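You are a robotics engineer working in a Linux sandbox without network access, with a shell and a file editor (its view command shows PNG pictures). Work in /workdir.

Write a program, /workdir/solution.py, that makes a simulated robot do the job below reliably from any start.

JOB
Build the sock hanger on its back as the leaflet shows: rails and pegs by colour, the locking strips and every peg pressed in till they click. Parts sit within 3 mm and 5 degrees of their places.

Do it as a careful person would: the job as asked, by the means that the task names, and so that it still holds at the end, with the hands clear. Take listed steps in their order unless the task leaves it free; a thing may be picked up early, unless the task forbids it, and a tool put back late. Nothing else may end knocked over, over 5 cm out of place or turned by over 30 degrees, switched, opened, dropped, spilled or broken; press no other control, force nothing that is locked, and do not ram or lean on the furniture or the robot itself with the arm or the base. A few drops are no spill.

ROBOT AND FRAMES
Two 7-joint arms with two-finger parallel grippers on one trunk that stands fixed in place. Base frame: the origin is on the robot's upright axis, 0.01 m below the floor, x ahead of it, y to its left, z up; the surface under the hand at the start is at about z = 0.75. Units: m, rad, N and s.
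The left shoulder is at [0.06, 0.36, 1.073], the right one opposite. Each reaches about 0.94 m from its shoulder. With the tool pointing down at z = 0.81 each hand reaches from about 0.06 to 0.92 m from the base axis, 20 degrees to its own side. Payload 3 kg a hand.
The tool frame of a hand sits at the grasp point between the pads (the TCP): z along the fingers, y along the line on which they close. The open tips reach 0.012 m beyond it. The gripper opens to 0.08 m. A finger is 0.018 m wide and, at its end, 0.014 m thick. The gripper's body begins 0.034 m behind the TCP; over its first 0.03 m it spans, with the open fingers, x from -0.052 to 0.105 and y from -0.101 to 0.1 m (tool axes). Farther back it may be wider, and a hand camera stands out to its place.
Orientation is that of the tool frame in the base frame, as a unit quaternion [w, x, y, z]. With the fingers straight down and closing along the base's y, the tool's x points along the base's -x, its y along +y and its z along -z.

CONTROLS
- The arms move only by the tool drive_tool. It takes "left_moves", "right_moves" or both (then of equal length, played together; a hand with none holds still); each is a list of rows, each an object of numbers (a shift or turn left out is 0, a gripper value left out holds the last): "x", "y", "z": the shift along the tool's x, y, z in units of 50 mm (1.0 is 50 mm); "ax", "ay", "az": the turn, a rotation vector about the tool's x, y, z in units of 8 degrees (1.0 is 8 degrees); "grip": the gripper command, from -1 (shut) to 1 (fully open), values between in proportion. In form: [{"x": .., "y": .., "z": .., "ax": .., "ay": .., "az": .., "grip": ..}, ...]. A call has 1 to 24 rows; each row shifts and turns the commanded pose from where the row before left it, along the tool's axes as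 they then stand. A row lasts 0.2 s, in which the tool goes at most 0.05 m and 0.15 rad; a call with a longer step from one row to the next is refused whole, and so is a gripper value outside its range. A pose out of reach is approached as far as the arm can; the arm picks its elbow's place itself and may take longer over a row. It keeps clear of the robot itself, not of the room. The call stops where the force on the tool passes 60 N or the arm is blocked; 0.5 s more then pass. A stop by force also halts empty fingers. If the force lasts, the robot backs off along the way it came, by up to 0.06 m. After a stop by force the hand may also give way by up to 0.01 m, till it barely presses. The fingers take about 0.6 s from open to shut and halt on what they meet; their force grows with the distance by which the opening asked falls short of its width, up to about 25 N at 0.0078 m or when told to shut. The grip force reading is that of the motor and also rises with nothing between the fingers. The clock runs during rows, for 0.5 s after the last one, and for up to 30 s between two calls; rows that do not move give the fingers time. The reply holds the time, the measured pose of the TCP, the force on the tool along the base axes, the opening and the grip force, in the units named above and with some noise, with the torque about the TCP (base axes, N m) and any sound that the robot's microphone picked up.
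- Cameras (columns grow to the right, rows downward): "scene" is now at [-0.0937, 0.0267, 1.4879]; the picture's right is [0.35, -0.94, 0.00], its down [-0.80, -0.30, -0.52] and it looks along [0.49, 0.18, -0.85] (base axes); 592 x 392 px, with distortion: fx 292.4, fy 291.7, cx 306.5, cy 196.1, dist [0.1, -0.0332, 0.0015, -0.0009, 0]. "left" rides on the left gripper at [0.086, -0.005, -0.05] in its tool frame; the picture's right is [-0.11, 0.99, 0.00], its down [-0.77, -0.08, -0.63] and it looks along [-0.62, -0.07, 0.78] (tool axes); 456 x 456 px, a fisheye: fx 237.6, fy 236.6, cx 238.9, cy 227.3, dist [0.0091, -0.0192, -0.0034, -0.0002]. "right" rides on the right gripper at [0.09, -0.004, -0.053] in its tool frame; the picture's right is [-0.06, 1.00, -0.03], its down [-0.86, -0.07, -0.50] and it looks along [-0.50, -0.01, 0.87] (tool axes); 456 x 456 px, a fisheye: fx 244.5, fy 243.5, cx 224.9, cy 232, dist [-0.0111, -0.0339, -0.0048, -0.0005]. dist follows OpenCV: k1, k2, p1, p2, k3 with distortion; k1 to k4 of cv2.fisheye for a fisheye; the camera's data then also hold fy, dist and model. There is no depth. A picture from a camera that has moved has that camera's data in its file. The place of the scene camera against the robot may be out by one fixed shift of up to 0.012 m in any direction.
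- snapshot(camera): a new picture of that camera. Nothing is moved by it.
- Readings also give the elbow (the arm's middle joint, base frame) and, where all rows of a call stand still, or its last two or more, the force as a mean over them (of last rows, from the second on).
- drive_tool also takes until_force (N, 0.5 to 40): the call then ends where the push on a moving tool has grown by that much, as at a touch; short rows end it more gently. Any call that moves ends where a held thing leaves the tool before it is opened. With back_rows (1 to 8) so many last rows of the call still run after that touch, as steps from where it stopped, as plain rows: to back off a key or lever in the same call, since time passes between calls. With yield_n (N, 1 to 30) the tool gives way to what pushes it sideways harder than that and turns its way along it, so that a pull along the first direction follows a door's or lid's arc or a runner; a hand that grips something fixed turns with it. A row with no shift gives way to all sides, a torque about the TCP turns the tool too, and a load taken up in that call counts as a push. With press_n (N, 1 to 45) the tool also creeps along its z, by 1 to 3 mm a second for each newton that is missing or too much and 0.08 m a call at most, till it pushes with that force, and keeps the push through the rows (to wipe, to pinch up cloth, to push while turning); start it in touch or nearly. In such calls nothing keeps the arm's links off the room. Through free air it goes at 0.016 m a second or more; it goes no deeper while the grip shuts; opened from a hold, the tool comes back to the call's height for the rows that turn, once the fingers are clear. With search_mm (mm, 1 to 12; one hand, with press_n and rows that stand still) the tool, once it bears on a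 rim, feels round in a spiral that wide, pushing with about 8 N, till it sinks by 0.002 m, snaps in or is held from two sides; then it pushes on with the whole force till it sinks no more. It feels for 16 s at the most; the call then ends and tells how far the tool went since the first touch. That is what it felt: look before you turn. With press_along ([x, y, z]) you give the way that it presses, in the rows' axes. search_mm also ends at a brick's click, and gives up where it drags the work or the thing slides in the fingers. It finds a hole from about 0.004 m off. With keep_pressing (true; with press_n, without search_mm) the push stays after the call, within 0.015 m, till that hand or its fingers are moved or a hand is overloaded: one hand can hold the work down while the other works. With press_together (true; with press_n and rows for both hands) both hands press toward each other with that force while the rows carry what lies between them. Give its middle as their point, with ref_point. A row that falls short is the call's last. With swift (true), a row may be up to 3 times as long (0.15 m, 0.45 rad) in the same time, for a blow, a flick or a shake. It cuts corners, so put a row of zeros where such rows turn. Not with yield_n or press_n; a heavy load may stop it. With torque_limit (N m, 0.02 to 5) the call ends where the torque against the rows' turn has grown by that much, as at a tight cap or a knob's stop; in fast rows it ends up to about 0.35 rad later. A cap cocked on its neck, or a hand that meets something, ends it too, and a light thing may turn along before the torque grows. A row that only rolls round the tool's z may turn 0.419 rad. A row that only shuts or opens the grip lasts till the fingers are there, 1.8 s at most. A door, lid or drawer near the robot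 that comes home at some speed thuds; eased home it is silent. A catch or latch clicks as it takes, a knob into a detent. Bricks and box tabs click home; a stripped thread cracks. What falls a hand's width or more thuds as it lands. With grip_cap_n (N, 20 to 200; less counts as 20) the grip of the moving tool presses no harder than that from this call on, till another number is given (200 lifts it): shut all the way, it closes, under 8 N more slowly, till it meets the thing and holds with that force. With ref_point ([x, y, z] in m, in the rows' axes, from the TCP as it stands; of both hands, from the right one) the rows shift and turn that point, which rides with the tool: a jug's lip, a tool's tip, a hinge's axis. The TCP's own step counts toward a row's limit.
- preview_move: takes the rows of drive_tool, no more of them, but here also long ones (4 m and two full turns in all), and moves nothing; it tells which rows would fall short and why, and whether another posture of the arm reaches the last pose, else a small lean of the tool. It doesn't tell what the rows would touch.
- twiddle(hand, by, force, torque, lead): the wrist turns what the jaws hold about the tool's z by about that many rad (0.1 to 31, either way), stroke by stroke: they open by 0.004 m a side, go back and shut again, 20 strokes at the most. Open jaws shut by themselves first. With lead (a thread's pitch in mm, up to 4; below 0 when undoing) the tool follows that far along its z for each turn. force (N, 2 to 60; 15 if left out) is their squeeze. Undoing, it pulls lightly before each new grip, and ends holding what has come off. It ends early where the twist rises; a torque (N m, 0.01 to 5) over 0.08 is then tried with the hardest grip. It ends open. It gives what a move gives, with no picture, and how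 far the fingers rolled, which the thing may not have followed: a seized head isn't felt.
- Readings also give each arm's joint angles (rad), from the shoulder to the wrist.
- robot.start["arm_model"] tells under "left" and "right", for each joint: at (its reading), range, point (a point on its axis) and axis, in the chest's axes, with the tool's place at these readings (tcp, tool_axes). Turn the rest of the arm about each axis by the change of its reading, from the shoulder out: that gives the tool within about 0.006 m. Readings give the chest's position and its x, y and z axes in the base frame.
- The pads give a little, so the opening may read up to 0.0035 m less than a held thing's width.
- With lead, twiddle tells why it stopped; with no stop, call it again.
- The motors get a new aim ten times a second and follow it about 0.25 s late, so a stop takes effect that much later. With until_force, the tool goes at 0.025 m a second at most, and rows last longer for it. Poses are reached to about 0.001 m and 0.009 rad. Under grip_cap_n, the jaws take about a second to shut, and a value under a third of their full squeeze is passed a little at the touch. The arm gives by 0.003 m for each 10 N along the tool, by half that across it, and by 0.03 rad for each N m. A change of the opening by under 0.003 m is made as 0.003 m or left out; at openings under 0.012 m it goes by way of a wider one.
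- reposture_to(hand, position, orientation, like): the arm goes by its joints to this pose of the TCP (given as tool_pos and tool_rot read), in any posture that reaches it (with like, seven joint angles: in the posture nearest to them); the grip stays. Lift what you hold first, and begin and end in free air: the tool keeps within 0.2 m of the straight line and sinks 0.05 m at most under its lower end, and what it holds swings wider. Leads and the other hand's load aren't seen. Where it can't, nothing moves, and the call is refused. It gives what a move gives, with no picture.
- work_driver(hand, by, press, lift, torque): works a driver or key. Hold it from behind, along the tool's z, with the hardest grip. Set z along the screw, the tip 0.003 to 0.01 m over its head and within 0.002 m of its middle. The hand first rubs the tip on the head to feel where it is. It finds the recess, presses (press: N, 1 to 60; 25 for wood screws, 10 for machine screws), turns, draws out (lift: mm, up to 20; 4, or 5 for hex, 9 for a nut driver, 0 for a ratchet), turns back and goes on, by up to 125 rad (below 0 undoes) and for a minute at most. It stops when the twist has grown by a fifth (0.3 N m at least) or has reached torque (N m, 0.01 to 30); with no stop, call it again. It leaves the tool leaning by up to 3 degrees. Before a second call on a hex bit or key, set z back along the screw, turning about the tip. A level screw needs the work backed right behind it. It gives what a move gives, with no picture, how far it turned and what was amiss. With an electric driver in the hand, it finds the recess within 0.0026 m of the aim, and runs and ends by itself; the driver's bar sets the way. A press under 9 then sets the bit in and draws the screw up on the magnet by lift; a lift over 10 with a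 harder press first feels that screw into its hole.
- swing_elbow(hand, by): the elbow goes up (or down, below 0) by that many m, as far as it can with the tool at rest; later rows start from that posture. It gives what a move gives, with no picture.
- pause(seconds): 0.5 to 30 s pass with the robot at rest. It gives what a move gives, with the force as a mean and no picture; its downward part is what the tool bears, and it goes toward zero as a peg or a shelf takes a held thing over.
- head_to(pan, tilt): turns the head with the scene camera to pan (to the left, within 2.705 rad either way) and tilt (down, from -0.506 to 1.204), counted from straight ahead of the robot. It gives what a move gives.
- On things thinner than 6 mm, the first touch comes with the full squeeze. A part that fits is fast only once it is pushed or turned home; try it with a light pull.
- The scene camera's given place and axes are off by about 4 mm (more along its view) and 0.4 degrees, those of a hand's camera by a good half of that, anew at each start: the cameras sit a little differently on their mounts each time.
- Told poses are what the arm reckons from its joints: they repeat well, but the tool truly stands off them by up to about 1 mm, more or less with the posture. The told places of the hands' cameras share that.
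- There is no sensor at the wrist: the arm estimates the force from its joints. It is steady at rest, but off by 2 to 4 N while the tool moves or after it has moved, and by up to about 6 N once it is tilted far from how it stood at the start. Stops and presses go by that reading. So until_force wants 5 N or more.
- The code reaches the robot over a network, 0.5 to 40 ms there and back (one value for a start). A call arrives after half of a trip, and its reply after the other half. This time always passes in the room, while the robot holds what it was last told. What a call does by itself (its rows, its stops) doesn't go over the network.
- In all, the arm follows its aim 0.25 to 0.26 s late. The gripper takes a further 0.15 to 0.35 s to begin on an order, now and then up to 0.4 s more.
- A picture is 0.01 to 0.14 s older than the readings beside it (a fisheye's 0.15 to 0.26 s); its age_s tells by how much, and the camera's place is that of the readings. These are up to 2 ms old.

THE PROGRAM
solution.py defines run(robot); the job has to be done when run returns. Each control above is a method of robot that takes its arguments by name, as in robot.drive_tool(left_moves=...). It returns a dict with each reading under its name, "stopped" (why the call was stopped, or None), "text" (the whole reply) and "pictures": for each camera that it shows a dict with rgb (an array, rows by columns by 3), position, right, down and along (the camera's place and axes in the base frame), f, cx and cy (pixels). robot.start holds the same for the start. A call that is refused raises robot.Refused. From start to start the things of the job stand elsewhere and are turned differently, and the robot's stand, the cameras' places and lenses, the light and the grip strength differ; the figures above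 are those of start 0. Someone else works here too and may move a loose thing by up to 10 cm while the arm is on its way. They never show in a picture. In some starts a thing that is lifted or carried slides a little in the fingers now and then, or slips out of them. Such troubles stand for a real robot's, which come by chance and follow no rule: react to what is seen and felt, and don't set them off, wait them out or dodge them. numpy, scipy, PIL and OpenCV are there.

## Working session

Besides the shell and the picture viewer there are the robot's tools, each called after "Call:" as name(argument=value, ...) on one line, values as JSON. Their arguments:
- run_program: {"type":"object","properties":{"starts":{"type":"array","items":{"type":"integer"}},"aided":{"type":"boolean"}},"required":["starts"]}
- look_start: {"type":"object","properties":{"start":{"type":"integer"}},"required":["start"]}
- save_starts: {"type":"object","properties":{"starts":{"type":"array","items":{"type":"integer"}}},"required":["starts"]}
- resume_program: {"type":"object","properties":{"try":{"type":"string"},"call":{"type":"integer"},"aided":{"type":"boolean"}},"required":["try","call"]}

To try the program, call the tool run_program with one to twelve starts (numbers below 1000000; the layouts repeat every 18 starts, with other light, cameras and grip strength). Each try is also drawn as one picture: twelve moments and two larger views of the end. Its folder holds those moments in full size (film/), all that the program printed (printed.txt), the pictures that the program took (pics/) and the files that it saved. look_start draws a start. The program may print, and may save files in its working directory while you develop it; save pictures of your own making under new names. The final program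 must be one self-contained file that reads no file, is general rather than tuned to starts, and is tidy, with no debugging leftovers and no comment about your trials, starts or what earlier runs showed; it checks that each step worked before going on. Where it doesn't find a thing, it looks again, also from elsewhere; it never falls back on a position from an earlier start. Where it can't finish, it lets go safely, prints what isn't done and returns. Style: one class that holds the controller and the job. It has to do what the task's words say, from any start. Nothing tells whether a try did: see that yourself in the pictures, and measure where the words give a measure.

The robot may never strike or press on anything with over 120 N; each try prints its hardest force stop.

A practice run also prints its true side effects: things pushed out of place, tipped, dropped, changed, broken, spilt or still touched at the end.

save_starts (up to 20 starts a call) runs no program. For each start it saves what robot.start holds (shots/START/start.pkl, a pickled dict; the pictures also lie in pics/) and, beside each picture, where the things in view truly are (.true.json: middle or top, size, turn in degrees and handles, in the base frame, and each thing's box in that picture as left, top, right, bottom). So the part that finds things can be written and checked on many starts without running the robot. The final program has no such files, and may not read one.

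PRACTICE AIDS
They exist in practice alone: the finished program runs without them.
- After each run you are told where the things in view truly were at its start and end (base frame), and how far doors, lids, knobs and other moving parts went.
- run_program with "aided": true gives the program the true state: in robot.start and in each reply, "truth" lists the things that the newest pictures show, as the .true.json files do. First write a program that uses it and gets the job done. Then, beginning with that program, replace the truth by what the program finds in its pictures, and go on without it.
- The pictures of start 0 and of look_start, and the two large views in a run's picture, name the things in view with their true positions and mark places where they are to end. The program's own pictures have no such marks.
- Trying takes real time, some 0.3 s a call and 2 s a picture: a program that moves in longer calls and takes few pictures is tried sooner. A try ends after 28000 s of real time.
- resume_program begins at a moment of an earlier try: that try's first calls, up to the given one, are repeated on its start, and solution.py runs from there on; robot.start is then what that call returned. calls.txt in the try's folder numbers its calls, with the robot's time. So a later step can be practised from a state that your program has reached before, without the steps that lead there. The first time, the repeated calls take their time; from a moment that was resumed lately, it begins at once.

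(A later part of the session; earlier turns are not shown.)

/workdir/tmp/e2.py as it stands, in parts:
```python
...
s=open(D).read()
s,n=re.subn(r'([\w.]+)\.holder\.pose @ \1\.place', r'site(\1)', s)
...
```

View /workdir/runs/057_start1010/film.png

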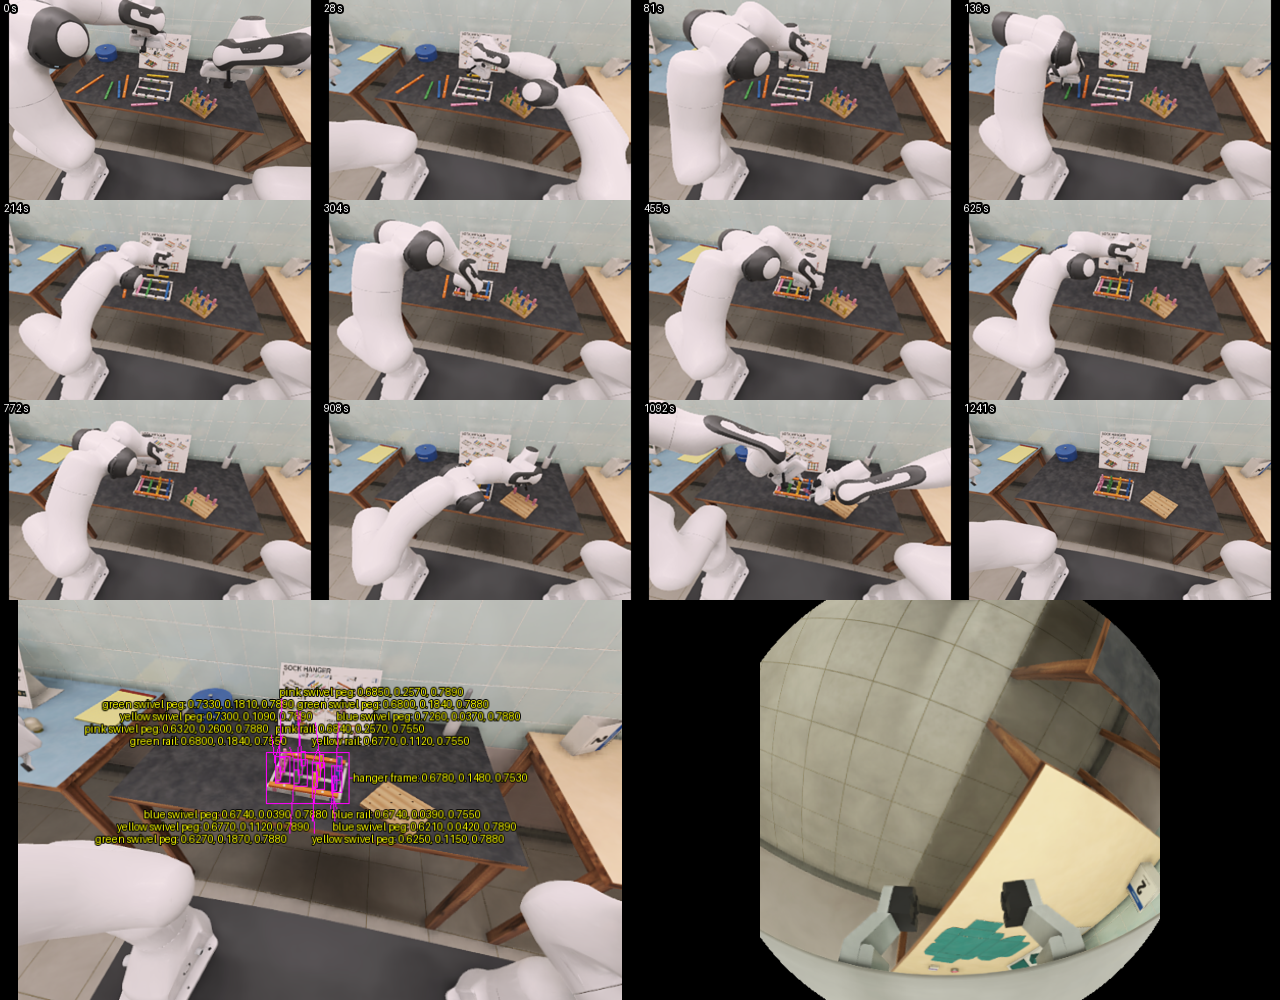

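Call:
run_program(starts=[1017,1018,1019,1020,1021,1022,1023,1024,1025])

```text
start 1017: the program ran to its end; ended at 787 s after 473 calls; force stops 0; side effects: none; picture: runs/058_start1017/film.png
truly, at the start (base frame, m): hanger frame middle [0.519, -0.018, 0.761], turned -90.0 degrees; blue rail middle [0.484, 0.348, 0.755], turned 116.0 degrees; yellow rail middle [0.63, 0.428, 0.755], turned 93.0 degrees; green rail middle [0.546, 0.185, 0.755], turned 97.0 degrees; pink rail middle [0.674, -0.019, 0.755], turned -180.0 degrees; blue swivel peg middle [0.683, -0.347, 0.789], turned -14.0 degrees; blue swivel peg middle [0.51, -0.314, 0.789], turned -152.0 degrees; blue swivel peg middle [0.607, -0.418, 0.789], turned 17.0 degrees; yellow swivel peg middle [0.645, -0.382, 0.789], turned -132.0 degrees; yellow swivel peg middle [0.581, -0.313, 0.789], turned -94.0 degrees; yellow swivel peg middle [0.548, -0.279, 0.789], turned 22.0 degrees; green swivel peg middle [0.543, -0.349, 0.789], turned -110.0 degrees; green swivel peg middle [0.575, -0.383, 0.789], turned -26.0 degrees; green swivel peg middle [0.651, -0.312, 0.789], turned -51.0 degrees; pink swivel peg middle [0.586, -0.243, 0.789], turned -146.0 degrees; pink swivel peg middle [0.619, -0.278, 0.789], turned -44.0 degrees
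truly, at the end (base frame, m): hanger frame middle [0.517, -0.018, 0.761], turned -89.0 degrees; blue rail middle [0.515, 0.083, 0.762], turned 91.0 degrees; yellow rail middle [0.516, 0.016, 0.762], turned 91.0 degrees; green rail middle [0.518, -0.052, 0.762], turned 91.0 degrees; pink rail middle [0.518, -0.121, 0.762], turned -89.0 degrees; blue swivel peg middle [0.564, 0.084, 0.794], turned -89.0 degrees; blue swivel peg middle [0.515, 0.084, 0.794], turned -90.0 degrees; blue swivel peg middle [0.466, 0.083, 0.795], turned 91.0 degrees; yellow swivel peg middle [0.565, 0.016, 0.794], turned -89.0 degrees; yellow swivel peg middle [0.516, 0.016, 0.794], turned -90.0 degrees; yellow swivel peg middle [0.467, 0.015, 0.794], turned 90.0 degrees; green swivel peg middle [0.567, -0.051, 0.794], turned -90.0 degrees; green swivel peg middle [0.518, -0.052, 0.794], turned -89.0 degrees; green swivel peg middle [0.469, -0.052, 0.795], turned -89.0 degrees; pink swivel peg middle [0.469, -0.121, 0.794], turned -89.0 degrees; pink swivel peg middle [0.518, -0.121, 0.794], turned -89.0 degrees
The sock hanger is built.

start 1018: the program ran to its end; ended at 1186 s after 697 calls; force stops 0; side effects: none; picture: runs/058_start1018/film.png
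truly, at the start (base frame, m): hanger frame middle [0.597, 0.147, 0.745], turned -71.0 degrees; blue rail middle [0.527, 0.451, 0.739], turned -84.0 degrees; yellow rail middle [0.695, 0.55, 0.739], turned -171.0 degrees; green rail middle [0.554, 0.317, 0.739], turned 98.0 degrees; pink rail middle [0.632, 0.378, 0.739], turned -99.0 degrees; blue swivel peg middle [0.519, -0.25, 0.773], turned -171.0 degrees; blue swivel peg middle [0.518, -0.203, 0.773], turned -59.0 degrees; blue swivel peg middle [0.568, -0.154, 0.773], turned 169.0 degrees; yellow swivel peg middle [0.462, -0.11, 0.773], turned -75.0 degrees; yellow swivel peg middle [0.571, -0.248, 0.773], turned 16.0 degrees; yellow swivel peg middle [0.515, -0.108, 0.773], turned -82.0 degrees; green swivel peg middle [0.516, -0.155, 0.773], turned -17.0 degrees; green swivel peg middle [0.567, -0.106, 0.773], turned -66.0 degrees; green swivel peg middle [0.467, -0.252, 0.773], turned 169.0 degrees; pink swivel peg middle [0.464, -0.157, 0.773], turned 98.0 degrees; pink swivel peg middle [0.465, -0.204, 0.773], turned -145.0 degrees
truly, at the end (base frame, m): hanger frame middle [0.592, 0.145, 0.745], turned -72.0 degrees; blue rail middle [0.559, 0.242, 0.747], turned -72.0 degrees; yellow rail middle [0.581, 0.177, 0.747], turned -72.0 degrees; green rail middle [0.602, 0.113, 0.747], turned 108.0 degrees; pink rail middle [0.623, 0.047, 0.747], turned -72.0 degrees; blue swivel peg middle [0.513, 0.227, 0.778], turned -72.0 degrees; blue swivel peg middle [0.559, 0.242, 0.778], turned -72.0 degrees; blue swivel peg middle [0.606, 0.258, 0.778], turned -72.0 degrees; yellow swivel peg middle [0.534, 0.162, 0.778], turned -72.0 degrees; yellow swivel peg middle [0.581, 0.177, 0.778], turned 108.0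 degrees; yellow swivel peg middle [0.628, 0.193, 0.778], turned -72.0 degrees; green swivel peg middle [0.649, 0.128, 0.778], turned -71.0 degrees; green swivel peg middle [0.602, 0.113, 0.778], turned -72.0 degrees; green swivel peg middle [0.555, 0.097, 0.778], turned -72.0 degrees; pink swivel peg middle [0.576, 0.031, 0.778], turned 108.0 degrees; pink swivel peg middle [0.623, 0.047, 0.778], turned -72.0 degrees
The sock hanger is built.

start 1019: the program ran to its end; ended at 709 s after 466 calls; force stops 0; side effects: none; picture: runs/058_start1019/film.png
truly, at the start (base frame, m): hanger frame middle [0.578, 0.101, 0.746], turned -76.0 degrees; blue rail middle [0.542, 0.55, 0.739], turned 90.0 degrees; yellow rail middle [0.448, 0.275, 0.739], turned -87.0 degrees; green rail middle [0.593, 0.33, 0.739], turned -96.0 degrees; pink rail middle [0.501, 0.385, 0.739], turned 80.0 degrees; blue swivel peg middle [0.748, -0.209, 0.774], turned -163.0 degrees; blue swivel peg middle [0.753, -0.305, 0.774], turned 125.0 degrees; blue swivel peg middle [0.693, -0.164, 0.774], turned 111.0 degrees; yellow swivel peg middle [0.7, -0.308, 0.774], turned 63.0 degrees; yellow swivel peg middle [0.64, -0.167, 0.774], turned -56.0 degrees; yellow swivel peg middle [0.642, -0.215, 0.774], turned 70.0 degrees; green swivel peg middle [0.75, -0.257, 0.774], turned -126.0 degrees; green swivel peg middle [0.745, -0.161, 0.774], turned 177.0 degrees; green swivel peg middle [0.695, -0.212, 0.774], turned 26.0 degrees; pink swivel peg middle [0.698, -0.26, 0.774], turned 21.0 degrees; pink swivel peg middle [0.645, -0.263, 0.774], turned 56.0 degrees
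truly, at the end (base frame, m): hanger frame middle [0.57, 0.098, 0.746], turned -75.0 degrees; blue rail middle [0.544, 0.199, 0.747], turned 105.0 degrees; yellow rail middle [0.562, 0.131, 0.747], turned -75.0 degrees; green rail middle [0.579, 0.065, 0.747], turned -75.0 degrees; pink rail middle [0.596, -0.002, 0.747], turned 105.0 degrees; blue swivel peg middle [0.592, 0.211, 0.779], turned -76.0 degrees; blue swivel peg middle [0.544, 0.199, 0.779], turned 105.0 degrees; blue swivel peg middle [0.496, 0.186, 0.779], turned -75.0 degrees; yellow swivel peg middle [0.514, 0.119, 0.779], turned 105.0 degrees; yellow swivel peg middle [0.562, 0.131, 0.779], turned -75.0 degrees; yellow swivel peg middle [0.61, 0.144, 0.779], turned 104.0 degrees; green swivel peg middle [0.53, 0.052, 0.779], turned -75.0 degrees; green swivel peg middle [0.579, 0.065, 0.779], turned 105.0 degrees; green swivel peg middle [0.627, 0.078, 0.779], turned 105.0 degrees; pink swivel peg middle [0.645, 0.011, 0.779], turned 104.0 degrees; pink swivel peg middle [0.596, -0.002, 0.78], turned 105.0 degrees
The sock hanger is built.

start 1020: the program ran to its end; ended at 893 s after 557 calls; force stops 0; side effects: none; picture: runs/058_start1020/film.png
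truly, at the start (base frame, m): hanger frame middle [0.658, 0.047, 0.757], turned -71.0 degrees; blue rail middle [0.655, 0.238, 0.75], turned -75.0 degrees; yellow rail middle [0.68, 0.299, 0.75], turned 96.0 degrees; green rail middle [0.711, 0.43, 0.75], turned 79.0 degrees; pink rail middle [0.817, 0.111, 0.75], turned 32.0 degrees; blue swivel peg middle [0.642, -0.332, 0.788], turned 132.0 degrees; blue swivel peg middle [0.7, -0.34, 0.788], turned 172.0 degrees; blue swivel peg middle [0.78, -0.191, 0.788], turned 143.0 degrees; yellow swivel peg middle [0.715, -0.235, 0.788], turned 96.0 degrees; yellow swivel peg middle [0.657, -0.227, 0.788], turned -114.0 degrees; yellow swivel peg middle [0.765, -0.296, 0.788], turned 74.0 degrees; green swivel peg middle [0.649, -0.28, 0.788], turned -84.0 degrees; green swivel peg middle [0.773, -0.244, 0.788], turned -103.0 degrees; green swivel peg middle [0.665, -0.175, 0.788], turned -15.0 degrees; pink swivel peg middle [0.707, -0.288, 0.788], turned 41.0 degrees; pink swivel peg middle [0.722, -0.183, 0.788], turned -71.0 degrees
truly, at the end (base frame, m): hanger frame middle [0.661, 0.045, 0.757], turned -70.0 degrees; blue rail middle [0.621, 0.152, 0.759], turned -70.0 degrees; yellow rail middle [0.647, 0.08, 0.759], turned 110.0 degrees; green rail middle [0.674, 0.009, 0.759], turned 110.0 degrees; pink rail middle [0.701, -0.063, 0.759], turned 110.0 degrees; blue swivel peg middle [0.569, 0.133, 0.794], turned 110.0 degrees; blue swivel peg middle [0.621, 0.152, 0.794], turned 110.0 degrees; blue swivel peg middle [0.673, 0.171, 0.794], turned 110.0 degrees; yellow swivel peg middle [0.699, 0.099, 0.794], turned 110.0 degrees; yellow swivel peg middle [0.647, 0.08, 0.794], turned -70.0 degrees; yellow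 swivel peg middle [0.595, 0.062, 0.794], turned 110.0 degrees; green swivel peg middle [0.726, 0.028, 0.794], turned -70.0 degrees; green swivel peg middle [0.674, 0.009, 0.794], turned -71.0 degrees; green swivel peg middle [0.622, -0.01, 0.794], turned -70.0 degrees; pink swivel peg middle [0.753, -0.044, 0.794], turned 110.0 degrees; pink swivel peg middle [0.701, -0.063, 0.794], turned -70.0 degrees
The sock hanger is built.

start 1021: the program ran to its end; ended at 906 s after 617 calls; force stops 0; side effects: none; picture: runs/058_start1021/film.png
truly, at the start (base frame, m): hanger frame middle [0.566, 0.119, 0.743], turned -84.0 degrees; blue rail middle [0.658, 0.395, 0.737], turned 89.0 degrees; yellow rail middle [0.499, 0.303, 0.737], turned 117.0 degrees; green rail middle [0.402, 0.101, 0.737], turned 2.0 degrees; pink rail middle [0.718, 0.153, 0.737], turned 164.0 degrees; blue swivel peg middle [0.653, -0.112, 0.771], turned 102.0 degrees; blue swivel peg middle [0.644, -0.158, 0.771], turned -97.0 degrees; blue swivel peg middle [0.584, -0.194, 0.771], turned 130.0 degrees; yellow swivel peg middle [0.694, -0.168, 0.771], turned 25.0 degrees; yellow swivel peg middle [0.661, -0.066, 0.771], turned -92.0 degrees; yellow swivel peg middle [0.611, -0.056, 0.771], turned 101.0 degrees; green swivel peg middle [0.686, -0.214, 0.771], turned -55.0 degrees; green swivel peg middle [0.593, -0.148, 0.771], turned 54.0 degrees; green swivel peg middle [0.635, -0.204, 0.771], turned -13.0 degrees; pink swivel peg middle [0.712, -0.075, 0.771], turned -3.0 degrees; pink swivel peg middle [0.602, -0.102, 0.771], turned 30.0 degrees
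truly, at the end (base frame, m): hanger frame middle [0.566, 0.122, 0.743], turned -82.0 degrees; blue rail middle [0.551, 0.223, 0.745], turned 98.0 degrees; yellow rail middle [0.561, 0.156, 0.745], turned 98.0 degrees; green rail middle [0.57, 0.089, 0.745], turned 98.0 degrees; pink rail middle [0.58, 0.022, 0.745], turned -82.0 degrees; blue swivel peg middle [0.6, 0.23, 0.776], turned 98.0 degrees; blue swivel peg middle [0.551, 0.223, 0.776], turned -82.0 degrees; blue swivel peg middle [0.503, 0.215, 0.776], turned 99.0 degrees; yellow swivel peg middle [0.609, 0.163, 0.776], turned 98.0 degrees; yellow swivel peg middle [0.561, 0.156, 0.776], turned -82.0 degrees; yellow swivel peg middle [0.512, 0.149, 0.776], turned 98.0 degrees; green swivel peg middle [0.619, 0.096, 0.776], turned -81.0 degrees; green swivel peg middle [0.57, 0.089, 0.776], turned 98.0 degrees; green swivel peg middle [0.522, 0.082, 0.777], turned -82.0 degrees; pink swivel peg middle [0.532, 0.015, 0.776], turned -82.0 degrees; pink swivel peg middle [0.58, 0.022, 0.776], turned 98.0 degrees
The sock hanger is built.

start 1022: the program ran to its end; ended at 829 s after 542 calls; force stops 0; side effects: none; picture: runs/058_start1022/film.png
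truly, at the start (base frame, m): hanger frame middle [0.631, 0.245, 0.761], turned -89.0 degrees; blue rail middle [0.669, 0.488, 0.754], turned -83.0 degrees; yellow rail middle [0.655, 0.439, 0.754], turned -88.0 degrees; green rail middle [0.563, 0.692, 0.754], turned -100.0 degrees; pink rail middle [0.48, 0.257, 0.754], turned 10.0 degrees; blue swivel peg middle [0.606, -0.1, 0.791], turned -166.0 degrees; blue swivel peg middle [0.516, -0.173, 0.791], turned -13.0 degrees; blue swivel peg middle [0.639, -0.168, 0.791], turned 119.0 degrees; yellow swivel peg middle [0.676, -0.074, 0.791], turned -25.0 degrees; yellow swivel peg middle [0.573, -0.032, 0.791], turned -153.0 degrees; yellow swivel peg middle [0.625, -0.053, 0.791], turned 173.0 degrees; green swivel peg middle [0.587, -0.147, 0.791], turned 70.0 degrees; green swivel peg middle [0.62, -0.215, 0.791], turned -15.0 degrees; green swivel peg middle [0.535, -0.126, 0.791], turned 101.0 degrees; pink swivel peg middle [0.568, -0.194, 0.791], turned 130.0 degrees; pink swivel peg middle [0.657, -0.121, 0.791], turned -17.0 degrees
truly, at the end (base frame, m): hanger frame middle [0.623, 0.243, 0.761], turned -91.0 degrees; blue rail middle [0.626, 0.352, 0.763], turned -91.0 degrees; yellow rail middle [0.624, 0.279, 0.763], turned -91.0 degrees; green rail middle [0.623, 0.207, 0.763], turned -91.0 degrees; pink rail middle [0.62, 0.134, 0.763], turned 89.0 degrees; blue swivel peg middle [0.573, 0.353, 0.796], turned -92.0 degrees; blue swivel peg middle [0.626, 0.352, 0.796], turned 88.0 degrees; blue swivel peg middle [0.678, 0.351, 0.796], turned 88.0 degrees; yellow swivel peg middle [0.571, 0.28, 0.797], turned 88.0 degrees; yellow swivel peg middle [0.624, 0.279, 0.796], turned -92.0 degrees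; yellow swivel peg middle [0.677, 0.278, 0.796], turned -92.0 degrees; green swivel peg middle [0.57, 0.208, 0.797], turned 88.0 degrees; green swivel peg middle [0.623, 0.207, 0.796], turned -92.0 degrees; green swivel peg middle [0.675, 0.205, 0.798], turned 89.0 degrees; pink swivel peg middle [0.672, 0.132, 0.796], turned 90.0 degrees; pink swivel peg middle [0.62, 0.134, 0.797], turned 89.0 degrees
The sock hanger is built.

start 1023: the program ran to its end; ended at 758 s after 517 calls; force stops 0; side effects: none; picture: runs/058_start1023/film.png
truly, at the start (base frame, m): hanger frame middle [0.599, 0.264, 0.751], turned -88.0 degrees; blue rail middle [0.555, 0.451, 0.744], turned 82.0 degrees; yellow rail middle [0.437, 0.174, 0.744], turned 12.0 degrees; green rail middle [0.527, 0.569, 0.744], turned 102.0 degrees; pink rail middle [0.445, 0.489, 0.744], turned -68.0 degrees; blue swivel peg middle [0.66, -0.132, 0.779], turned 6.0 degrees; blue swivel peg middle [0.553, -0.153, 0.779], turned -180.0 degrees; blue swivel peg middle [0.65, -0.084, 0.779], turned -179.0 degrees; yellow swivel peg middle [0.578, 0.002, 0.779], turned -81.0 degrees; yellow swivel peg middle [0.544, -0.105, 0.779], turned 42.0 degrees; yellow swivel peg middle [0.606, -0.142, 0.779], turned 43.0 degrees; green swivel peg middle [0.534, -0.057, 0.779], turned -168.0 degrees; green swivel peg middle [0.64, -0.036, 0.779], turned -129.0 degrees; green swivel peg middle [0.525, -0.008, 0.779], turned -135.0 degrees; pink swivel peg middle [0.631, 0.013, 0.779], turned -67.0 degrees; pink swivel peg middle [0.587, -0.046, 0.779], turned -11.0 degrees
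truly, at the end (base frame, m): hanger frame middle [0.591, 0.261, 0.751], turned -89.0 degrees; blue rail middle [0.588, 0.367, 0.752], turned 91.0 degrees; yellow rail middle [0.59, 0.296, 0.752], turned 91.0 degrees; green rail middle [0.591, 0.226, 0.752], turned 91.0 degrees; pink rail middle [0.593, 0.155, 0.752], turned -89.0 degrees; blue swivel peg middle [0.639, 0.368, 0.786], turned 92.0 degrees; blue swivel peg middle [0.588, 0.367, 0.785], turned -89.0 degrees; blue swivel peg middle [0.537, 0.366, 0.786], turned -89.0 degrees; yellow swivel peg middle [0.641, 0.298, 0.785], turned -89.0 degrees; yellow swivel peg middle [0.59, 0.296, 0.785], turned 91.0 degrees; yellow swivel peg middle [0.539, 0.295, 0.786], turned 91.0 degrees; green swivel peg middle [0.642, 0.227, 0.786], turned -88.0 degrees; green swivel peg middle [0.591, 0.225, 0.785], turned -89.0 degrees; green swivel peg middle [0.54, 0.224, 0.785], turned -88.0 degrees; pink swivel peg middle [0.541, 0.154, 0.785], turned -89.0 degrees; pink swivel peg middle [0.593, 0.155, 0.785], turned 92.0 degrees
The sock hanger is built.

start 1024: the program ran to its end; ended at 772 s after 493 calls; force stops 0; side effects: none; picture: runs/058_start1024/film.png
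truly, at the start (base frame, m): hanger frame middle [0.484, 0.161, 0.762], turned -81.0 degrees; blue rail middle [0.484, 0.542, 0.755], turned -79.0 degrees; yellow rail middle [0.468, 0.372, 0.755], turned -104.0 degrees; green rail middle [0.42, 0.454, 0.755], turned -93.0 degrees; pink rail middle [0.458, 0.685, 0.755], turned -151.0 degrees; blue swivel peg middle [0.573, -0.063, 0.792], turned 113.0 degrees; blue swivel peg middle [0.466, -0.107, 0.792], turned -100.0 degrees; blue swivel peg middle [0.525, -0.252, 0.792], turned 26.0 degrees; yellow swivel peg middle [0.612, -0.16, 0.792], turned -133.0 degrees; yellow swivel peg middle [0.486, -0.155, 0.792], turned 94.0 degrees; yellow swivel peg middle [0.519, -0.085, 0.792], turned -46.0 degrees; green swivel peg middle [0.539, -0.133, 0.792], turned 32.0 degrees; green swivel peg middle [0.578, -0.23, 0.792], turned -140.0 degrees; green swivel peg middle [0.505, -0.203, 0.792], turned -30.0 degrees; pink swivel peg middle [0.631, -0.208, 0.792], turned -70.0 degrees; pink swivel peg middle [0.559, -0.182, 0.792], turned -24.0 degrees
truly, at the end (base frame, m): hanger frame middle [0.477, 0.159, 0.762], turned -82.0 degrees; blue rail middle [0.462, 0.27, 0.763], turned -82.0 degrees; yellow rail middle [0.472, 0.195, 0.763], turned -82.0 degrees; green rail middle [0.482, 0.121, 0.763], turned -82.0 degrees; pink rail middle [0.492, 0.046, 0.763], turned 98.0 degrees; blue swivel peg middle [0.409, 0.263, 0.8], turned -82.0 degrees; blue swivel peg middle [0.462, 0.27, 0.798], turned -83.0 degrees; blue swivel peg middle [0.516, 0.277, 0.799], turned 97.0 degrees; yellow swivel peg middle [0.419, 0.188, 0.798], turned -83.0 degrees; yellow swivel peg middle [0.472, 0.195, 0.799], turned 98.0 degrees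; yellow swivel peg middle [0.526, 0.203, 0.798], turned 98.0 degrees; green swivel peg middle [0.429, 0.114, 0.798], turned 98.0 degrees; green swivel peg middle [0.482, 0.121, 0.799], turned -82.0 degrees; green swivel peg middle [0.536, 0.129, 0.798], turned 98.0 degrees; pink swivel peg middle [0.546, 0.054, 0.798], turned -82.0 degrees; pink swivel peg middle [0.492, 0.046, 0.798], turned -82.0 degrees
The sock hanger is built.

start 1025: the program ran to its end; ended at 799 s after 539 calls; force stops 0; side effects: none; picture: runs/058_start1025/film.png
truly, at the start (base frame, m): hanger frame middle [0.508, -0.003, 0.756], turned -93.0 degrees; blue rail middle [0.368, 0.108, 0.749], turned -10.0 degrees; yellow rail middle [0.512, 0.476, 0.749], turned -138.0 degrees; green rail middle [0.578, 0.204, 0.749], turned -75.0 degrees; pink rail middle [0.659, -0.034, 0.749], turned 5.0 degrees; blue swivel peg middle [0.449, -0.295, 0.785], turned -104.0 degrees; blue swivel peg middle [0.43, -0.249, 0.785], turned -14.0 degrees; blue swivel peg middle [0.481, -0.228, 0.785], turned -113.0 degrees; yellow swivel peg middle [0.5, -0.274, 0.785], turned -47.0 degrees; yellow swivel peg middle [0.55, -0.253, 0.785], turned 2.0 degrees; yellow swivel peg middle [0.469, -0.341, 0.785], turned -153.0 degrees; green swivel peg middle [0.519, -0.32, 0.785], turned 124.0 degrees; green swivel peg middle [0.531, -0.207, 0.785], turned -101.0 degrees; green swivel peg middle [0.57, -0.299, 0.785], turned 43.0 degrees; pink swivel peg middle [0.589, -0.345, 0.785], turned -105.0 degrees; pink swivel peg middle [0.488, -0.387, 0.785], turned -114.0 degrees
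truly, at the end (base frame, m): hanger frame middle [0.505, -0.004, 0.756], turned -93.0 degrees; blue rail middle [0.51, 0.104, 0.757], turned 87.0 degrees; yellow rail middle [0.507, 0.032, 0.757], turned -93.0 degrees; green rail middle [0.503, -0.039, 0.757], turned -93.0 degrees; pink rail middle [0.5, -0.112, 0.757], turned 88.0 degrees; blue swivel peg middle [0.561, 0.102, 0.79], turned -93.0 degrees; blue swivel peg middle [0.51, 0.104, 0.79], turned 87.0 degrees; blue swivel peg middle [0.458, 0.106, 0.79], turned -93.0 degrees; yellow swivel peg middle [0.455, 0.035, 0.79], turned -93.0 degrees; yellow swivel peg middle [0.507, 0.032, 0.79], turned 87.0 degrees; yellow swivel peg middle [0.559, 0.03, 0.79], turned -92.0 degrees; green swivel peg middle [0.451, -0.037, 0.79], turned 87.0 degrees; green swivel peg middle [0.503, -0.039, 0.79], turned -93.0 degrees; green swivel peg middle [0.555, -0.042, 0.79], turned 87.0 degrees; pink swivel peg middle [0.551, -0.114, 0.79], turned -93.0 degrees; pink swivel peg middle [0.5, -0.112, 0.79], turned -93.0 degrees
The sock hanger is built.
```

```bash
cd /workdir && ls runs/058_start1018/pics | tail -8; cat runs/058_start1018/pics/$(ls runs/058_start1018/pics | grep json | tail -1); echo; for d in runs/057_* runs/058_*; do echo $d $(ls $d/pics | grep -c png) scene: $(ls $d/pics | grep "scene.png" | tr '\n' ' '); done
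cat > tmp/fin.py <<'EOF'
import glob,cv2,numpy as np,sys
runs=sorted(glob.glob('/workdir/runs/%s_*'%sys.argv[1]))
ims=[]
for r in runs:
    p=sorted(glob.glob(r+'/pics/*.png'),key=lambda f:int(f.split('/')[-1].split('_')[0]))
    im=cv2.imread(p[-2])[::-1,::-1].copy()
    im=cv2.resize(im[110:440,20:436],None,fx=1.4,fy=1.4,interpolation=cv2.INTER_CUBIC)
    cv2.putText(im,r[-4:],(5,20),0,.7,(0,255,255),2);ims.append(im)
while len(ims)%3: ims.append(ims[0]*0)
cv2.imwrite('/workdir/tmp/fin_%s.png'%sys.argv[1],np.vstack([np.hstack(ims[i:i+3]) for i in range(0,len(ims),3)]))
EOF
python3 tmp/fin.py 057; python3 tmp/fin.py 058
```

```text
717_right.json
717_right.png
740_right.json
740_right.png
742_right.json
742_right.png
744_right.json
744_right.png
{"position": [0.5543, 0.0637, 0.93], "right": [0.2248, 0.9737, 0.0362], "down": [0.8573, -0.2152, 0.4677], "along": [0.4632, -0.074, -0.8831], "f": 251.9, "cx": 216.4, "cy": 220.9, "fy": 250.9, "dist": [-0.0045, -0.0133, -0.0034, -0.0005], "model": "fisheye", "age_s": 0.165}
runs/057_start1008 95 scene: 000_scene.png 007_scene.png 008_scene.png 040_scene.png
runs/057_start1009 104 scene: 000_scene.png 007_scene.png 008_scene.png 039_scene.png
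runs/057_start1010 134 scene: 000_scene.png 007_scene.png 008_scene.png 040_scene.png 150_scene.png 217_scene.png 725_scene.png 758_scene.png
runs/057_start1011 87 scene: 000_scene.png 008_scene.png 009_scene.png 040_scene.png
runs/057_start1012 97 scene: 000_scene.png 008_scene.png 009_scene.png 039_scene.png
runs/057_start1013 102 scene: 000_scene.png 007_scene.png 008_scene.png 040_scene.png
runs/057_start1014 103 scene: 000_scene.png 007_scene.png 008_scene.png 043_scene.png
runs/057_start1015 113 scene: 000_scene.png 007_scene.png 008_scene.png 040_scene.png
runs/057_start1016 100 scene: 000_scene.png 007_scene.png 008_scene.png 039_scene.png 187_scene.png
runs/058_start1017 100 scene: 000_scene.png 008_scene.png 009_scene.png 040_scene.png 076_scene.png 084_scene.png
runs/058_start1018 123 scene: 000_scene.png 007_scene.png 008_scene.png 040_scene.png 080_scene.png 088_scene.png 208_scene.png 500_scene.png 520_scene.png
runs/058_start1019 95 scene: 000_scene.png 007_scene.png 008_scene.png 039_scene.png
runs/058_start1020 104 scene: 000_scene.png 007_scene.png 008_scene.png 039_scene.png 197_scene.png 205_scene.png
runs/058_start1021 104 scene: 000_scene.png 007_scene.png 008_scene.png 041_scene.png
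runs/058_start1022 104 scene: 000_scene.png 007_scene.png 008_scene.png 039_scene.png
runs/058_start1023 100 scene: 000_scene.png 007_scene.png 008_scene.png 040_scene.png
runs/058_start1024 99 scene: 000_scene.png 007_scene.png 008_scene.png 040_scene.png
runs/058_start1025 102 scene: 000_scene.png 007_scene.png 008_scene.png 040_scene.png
```

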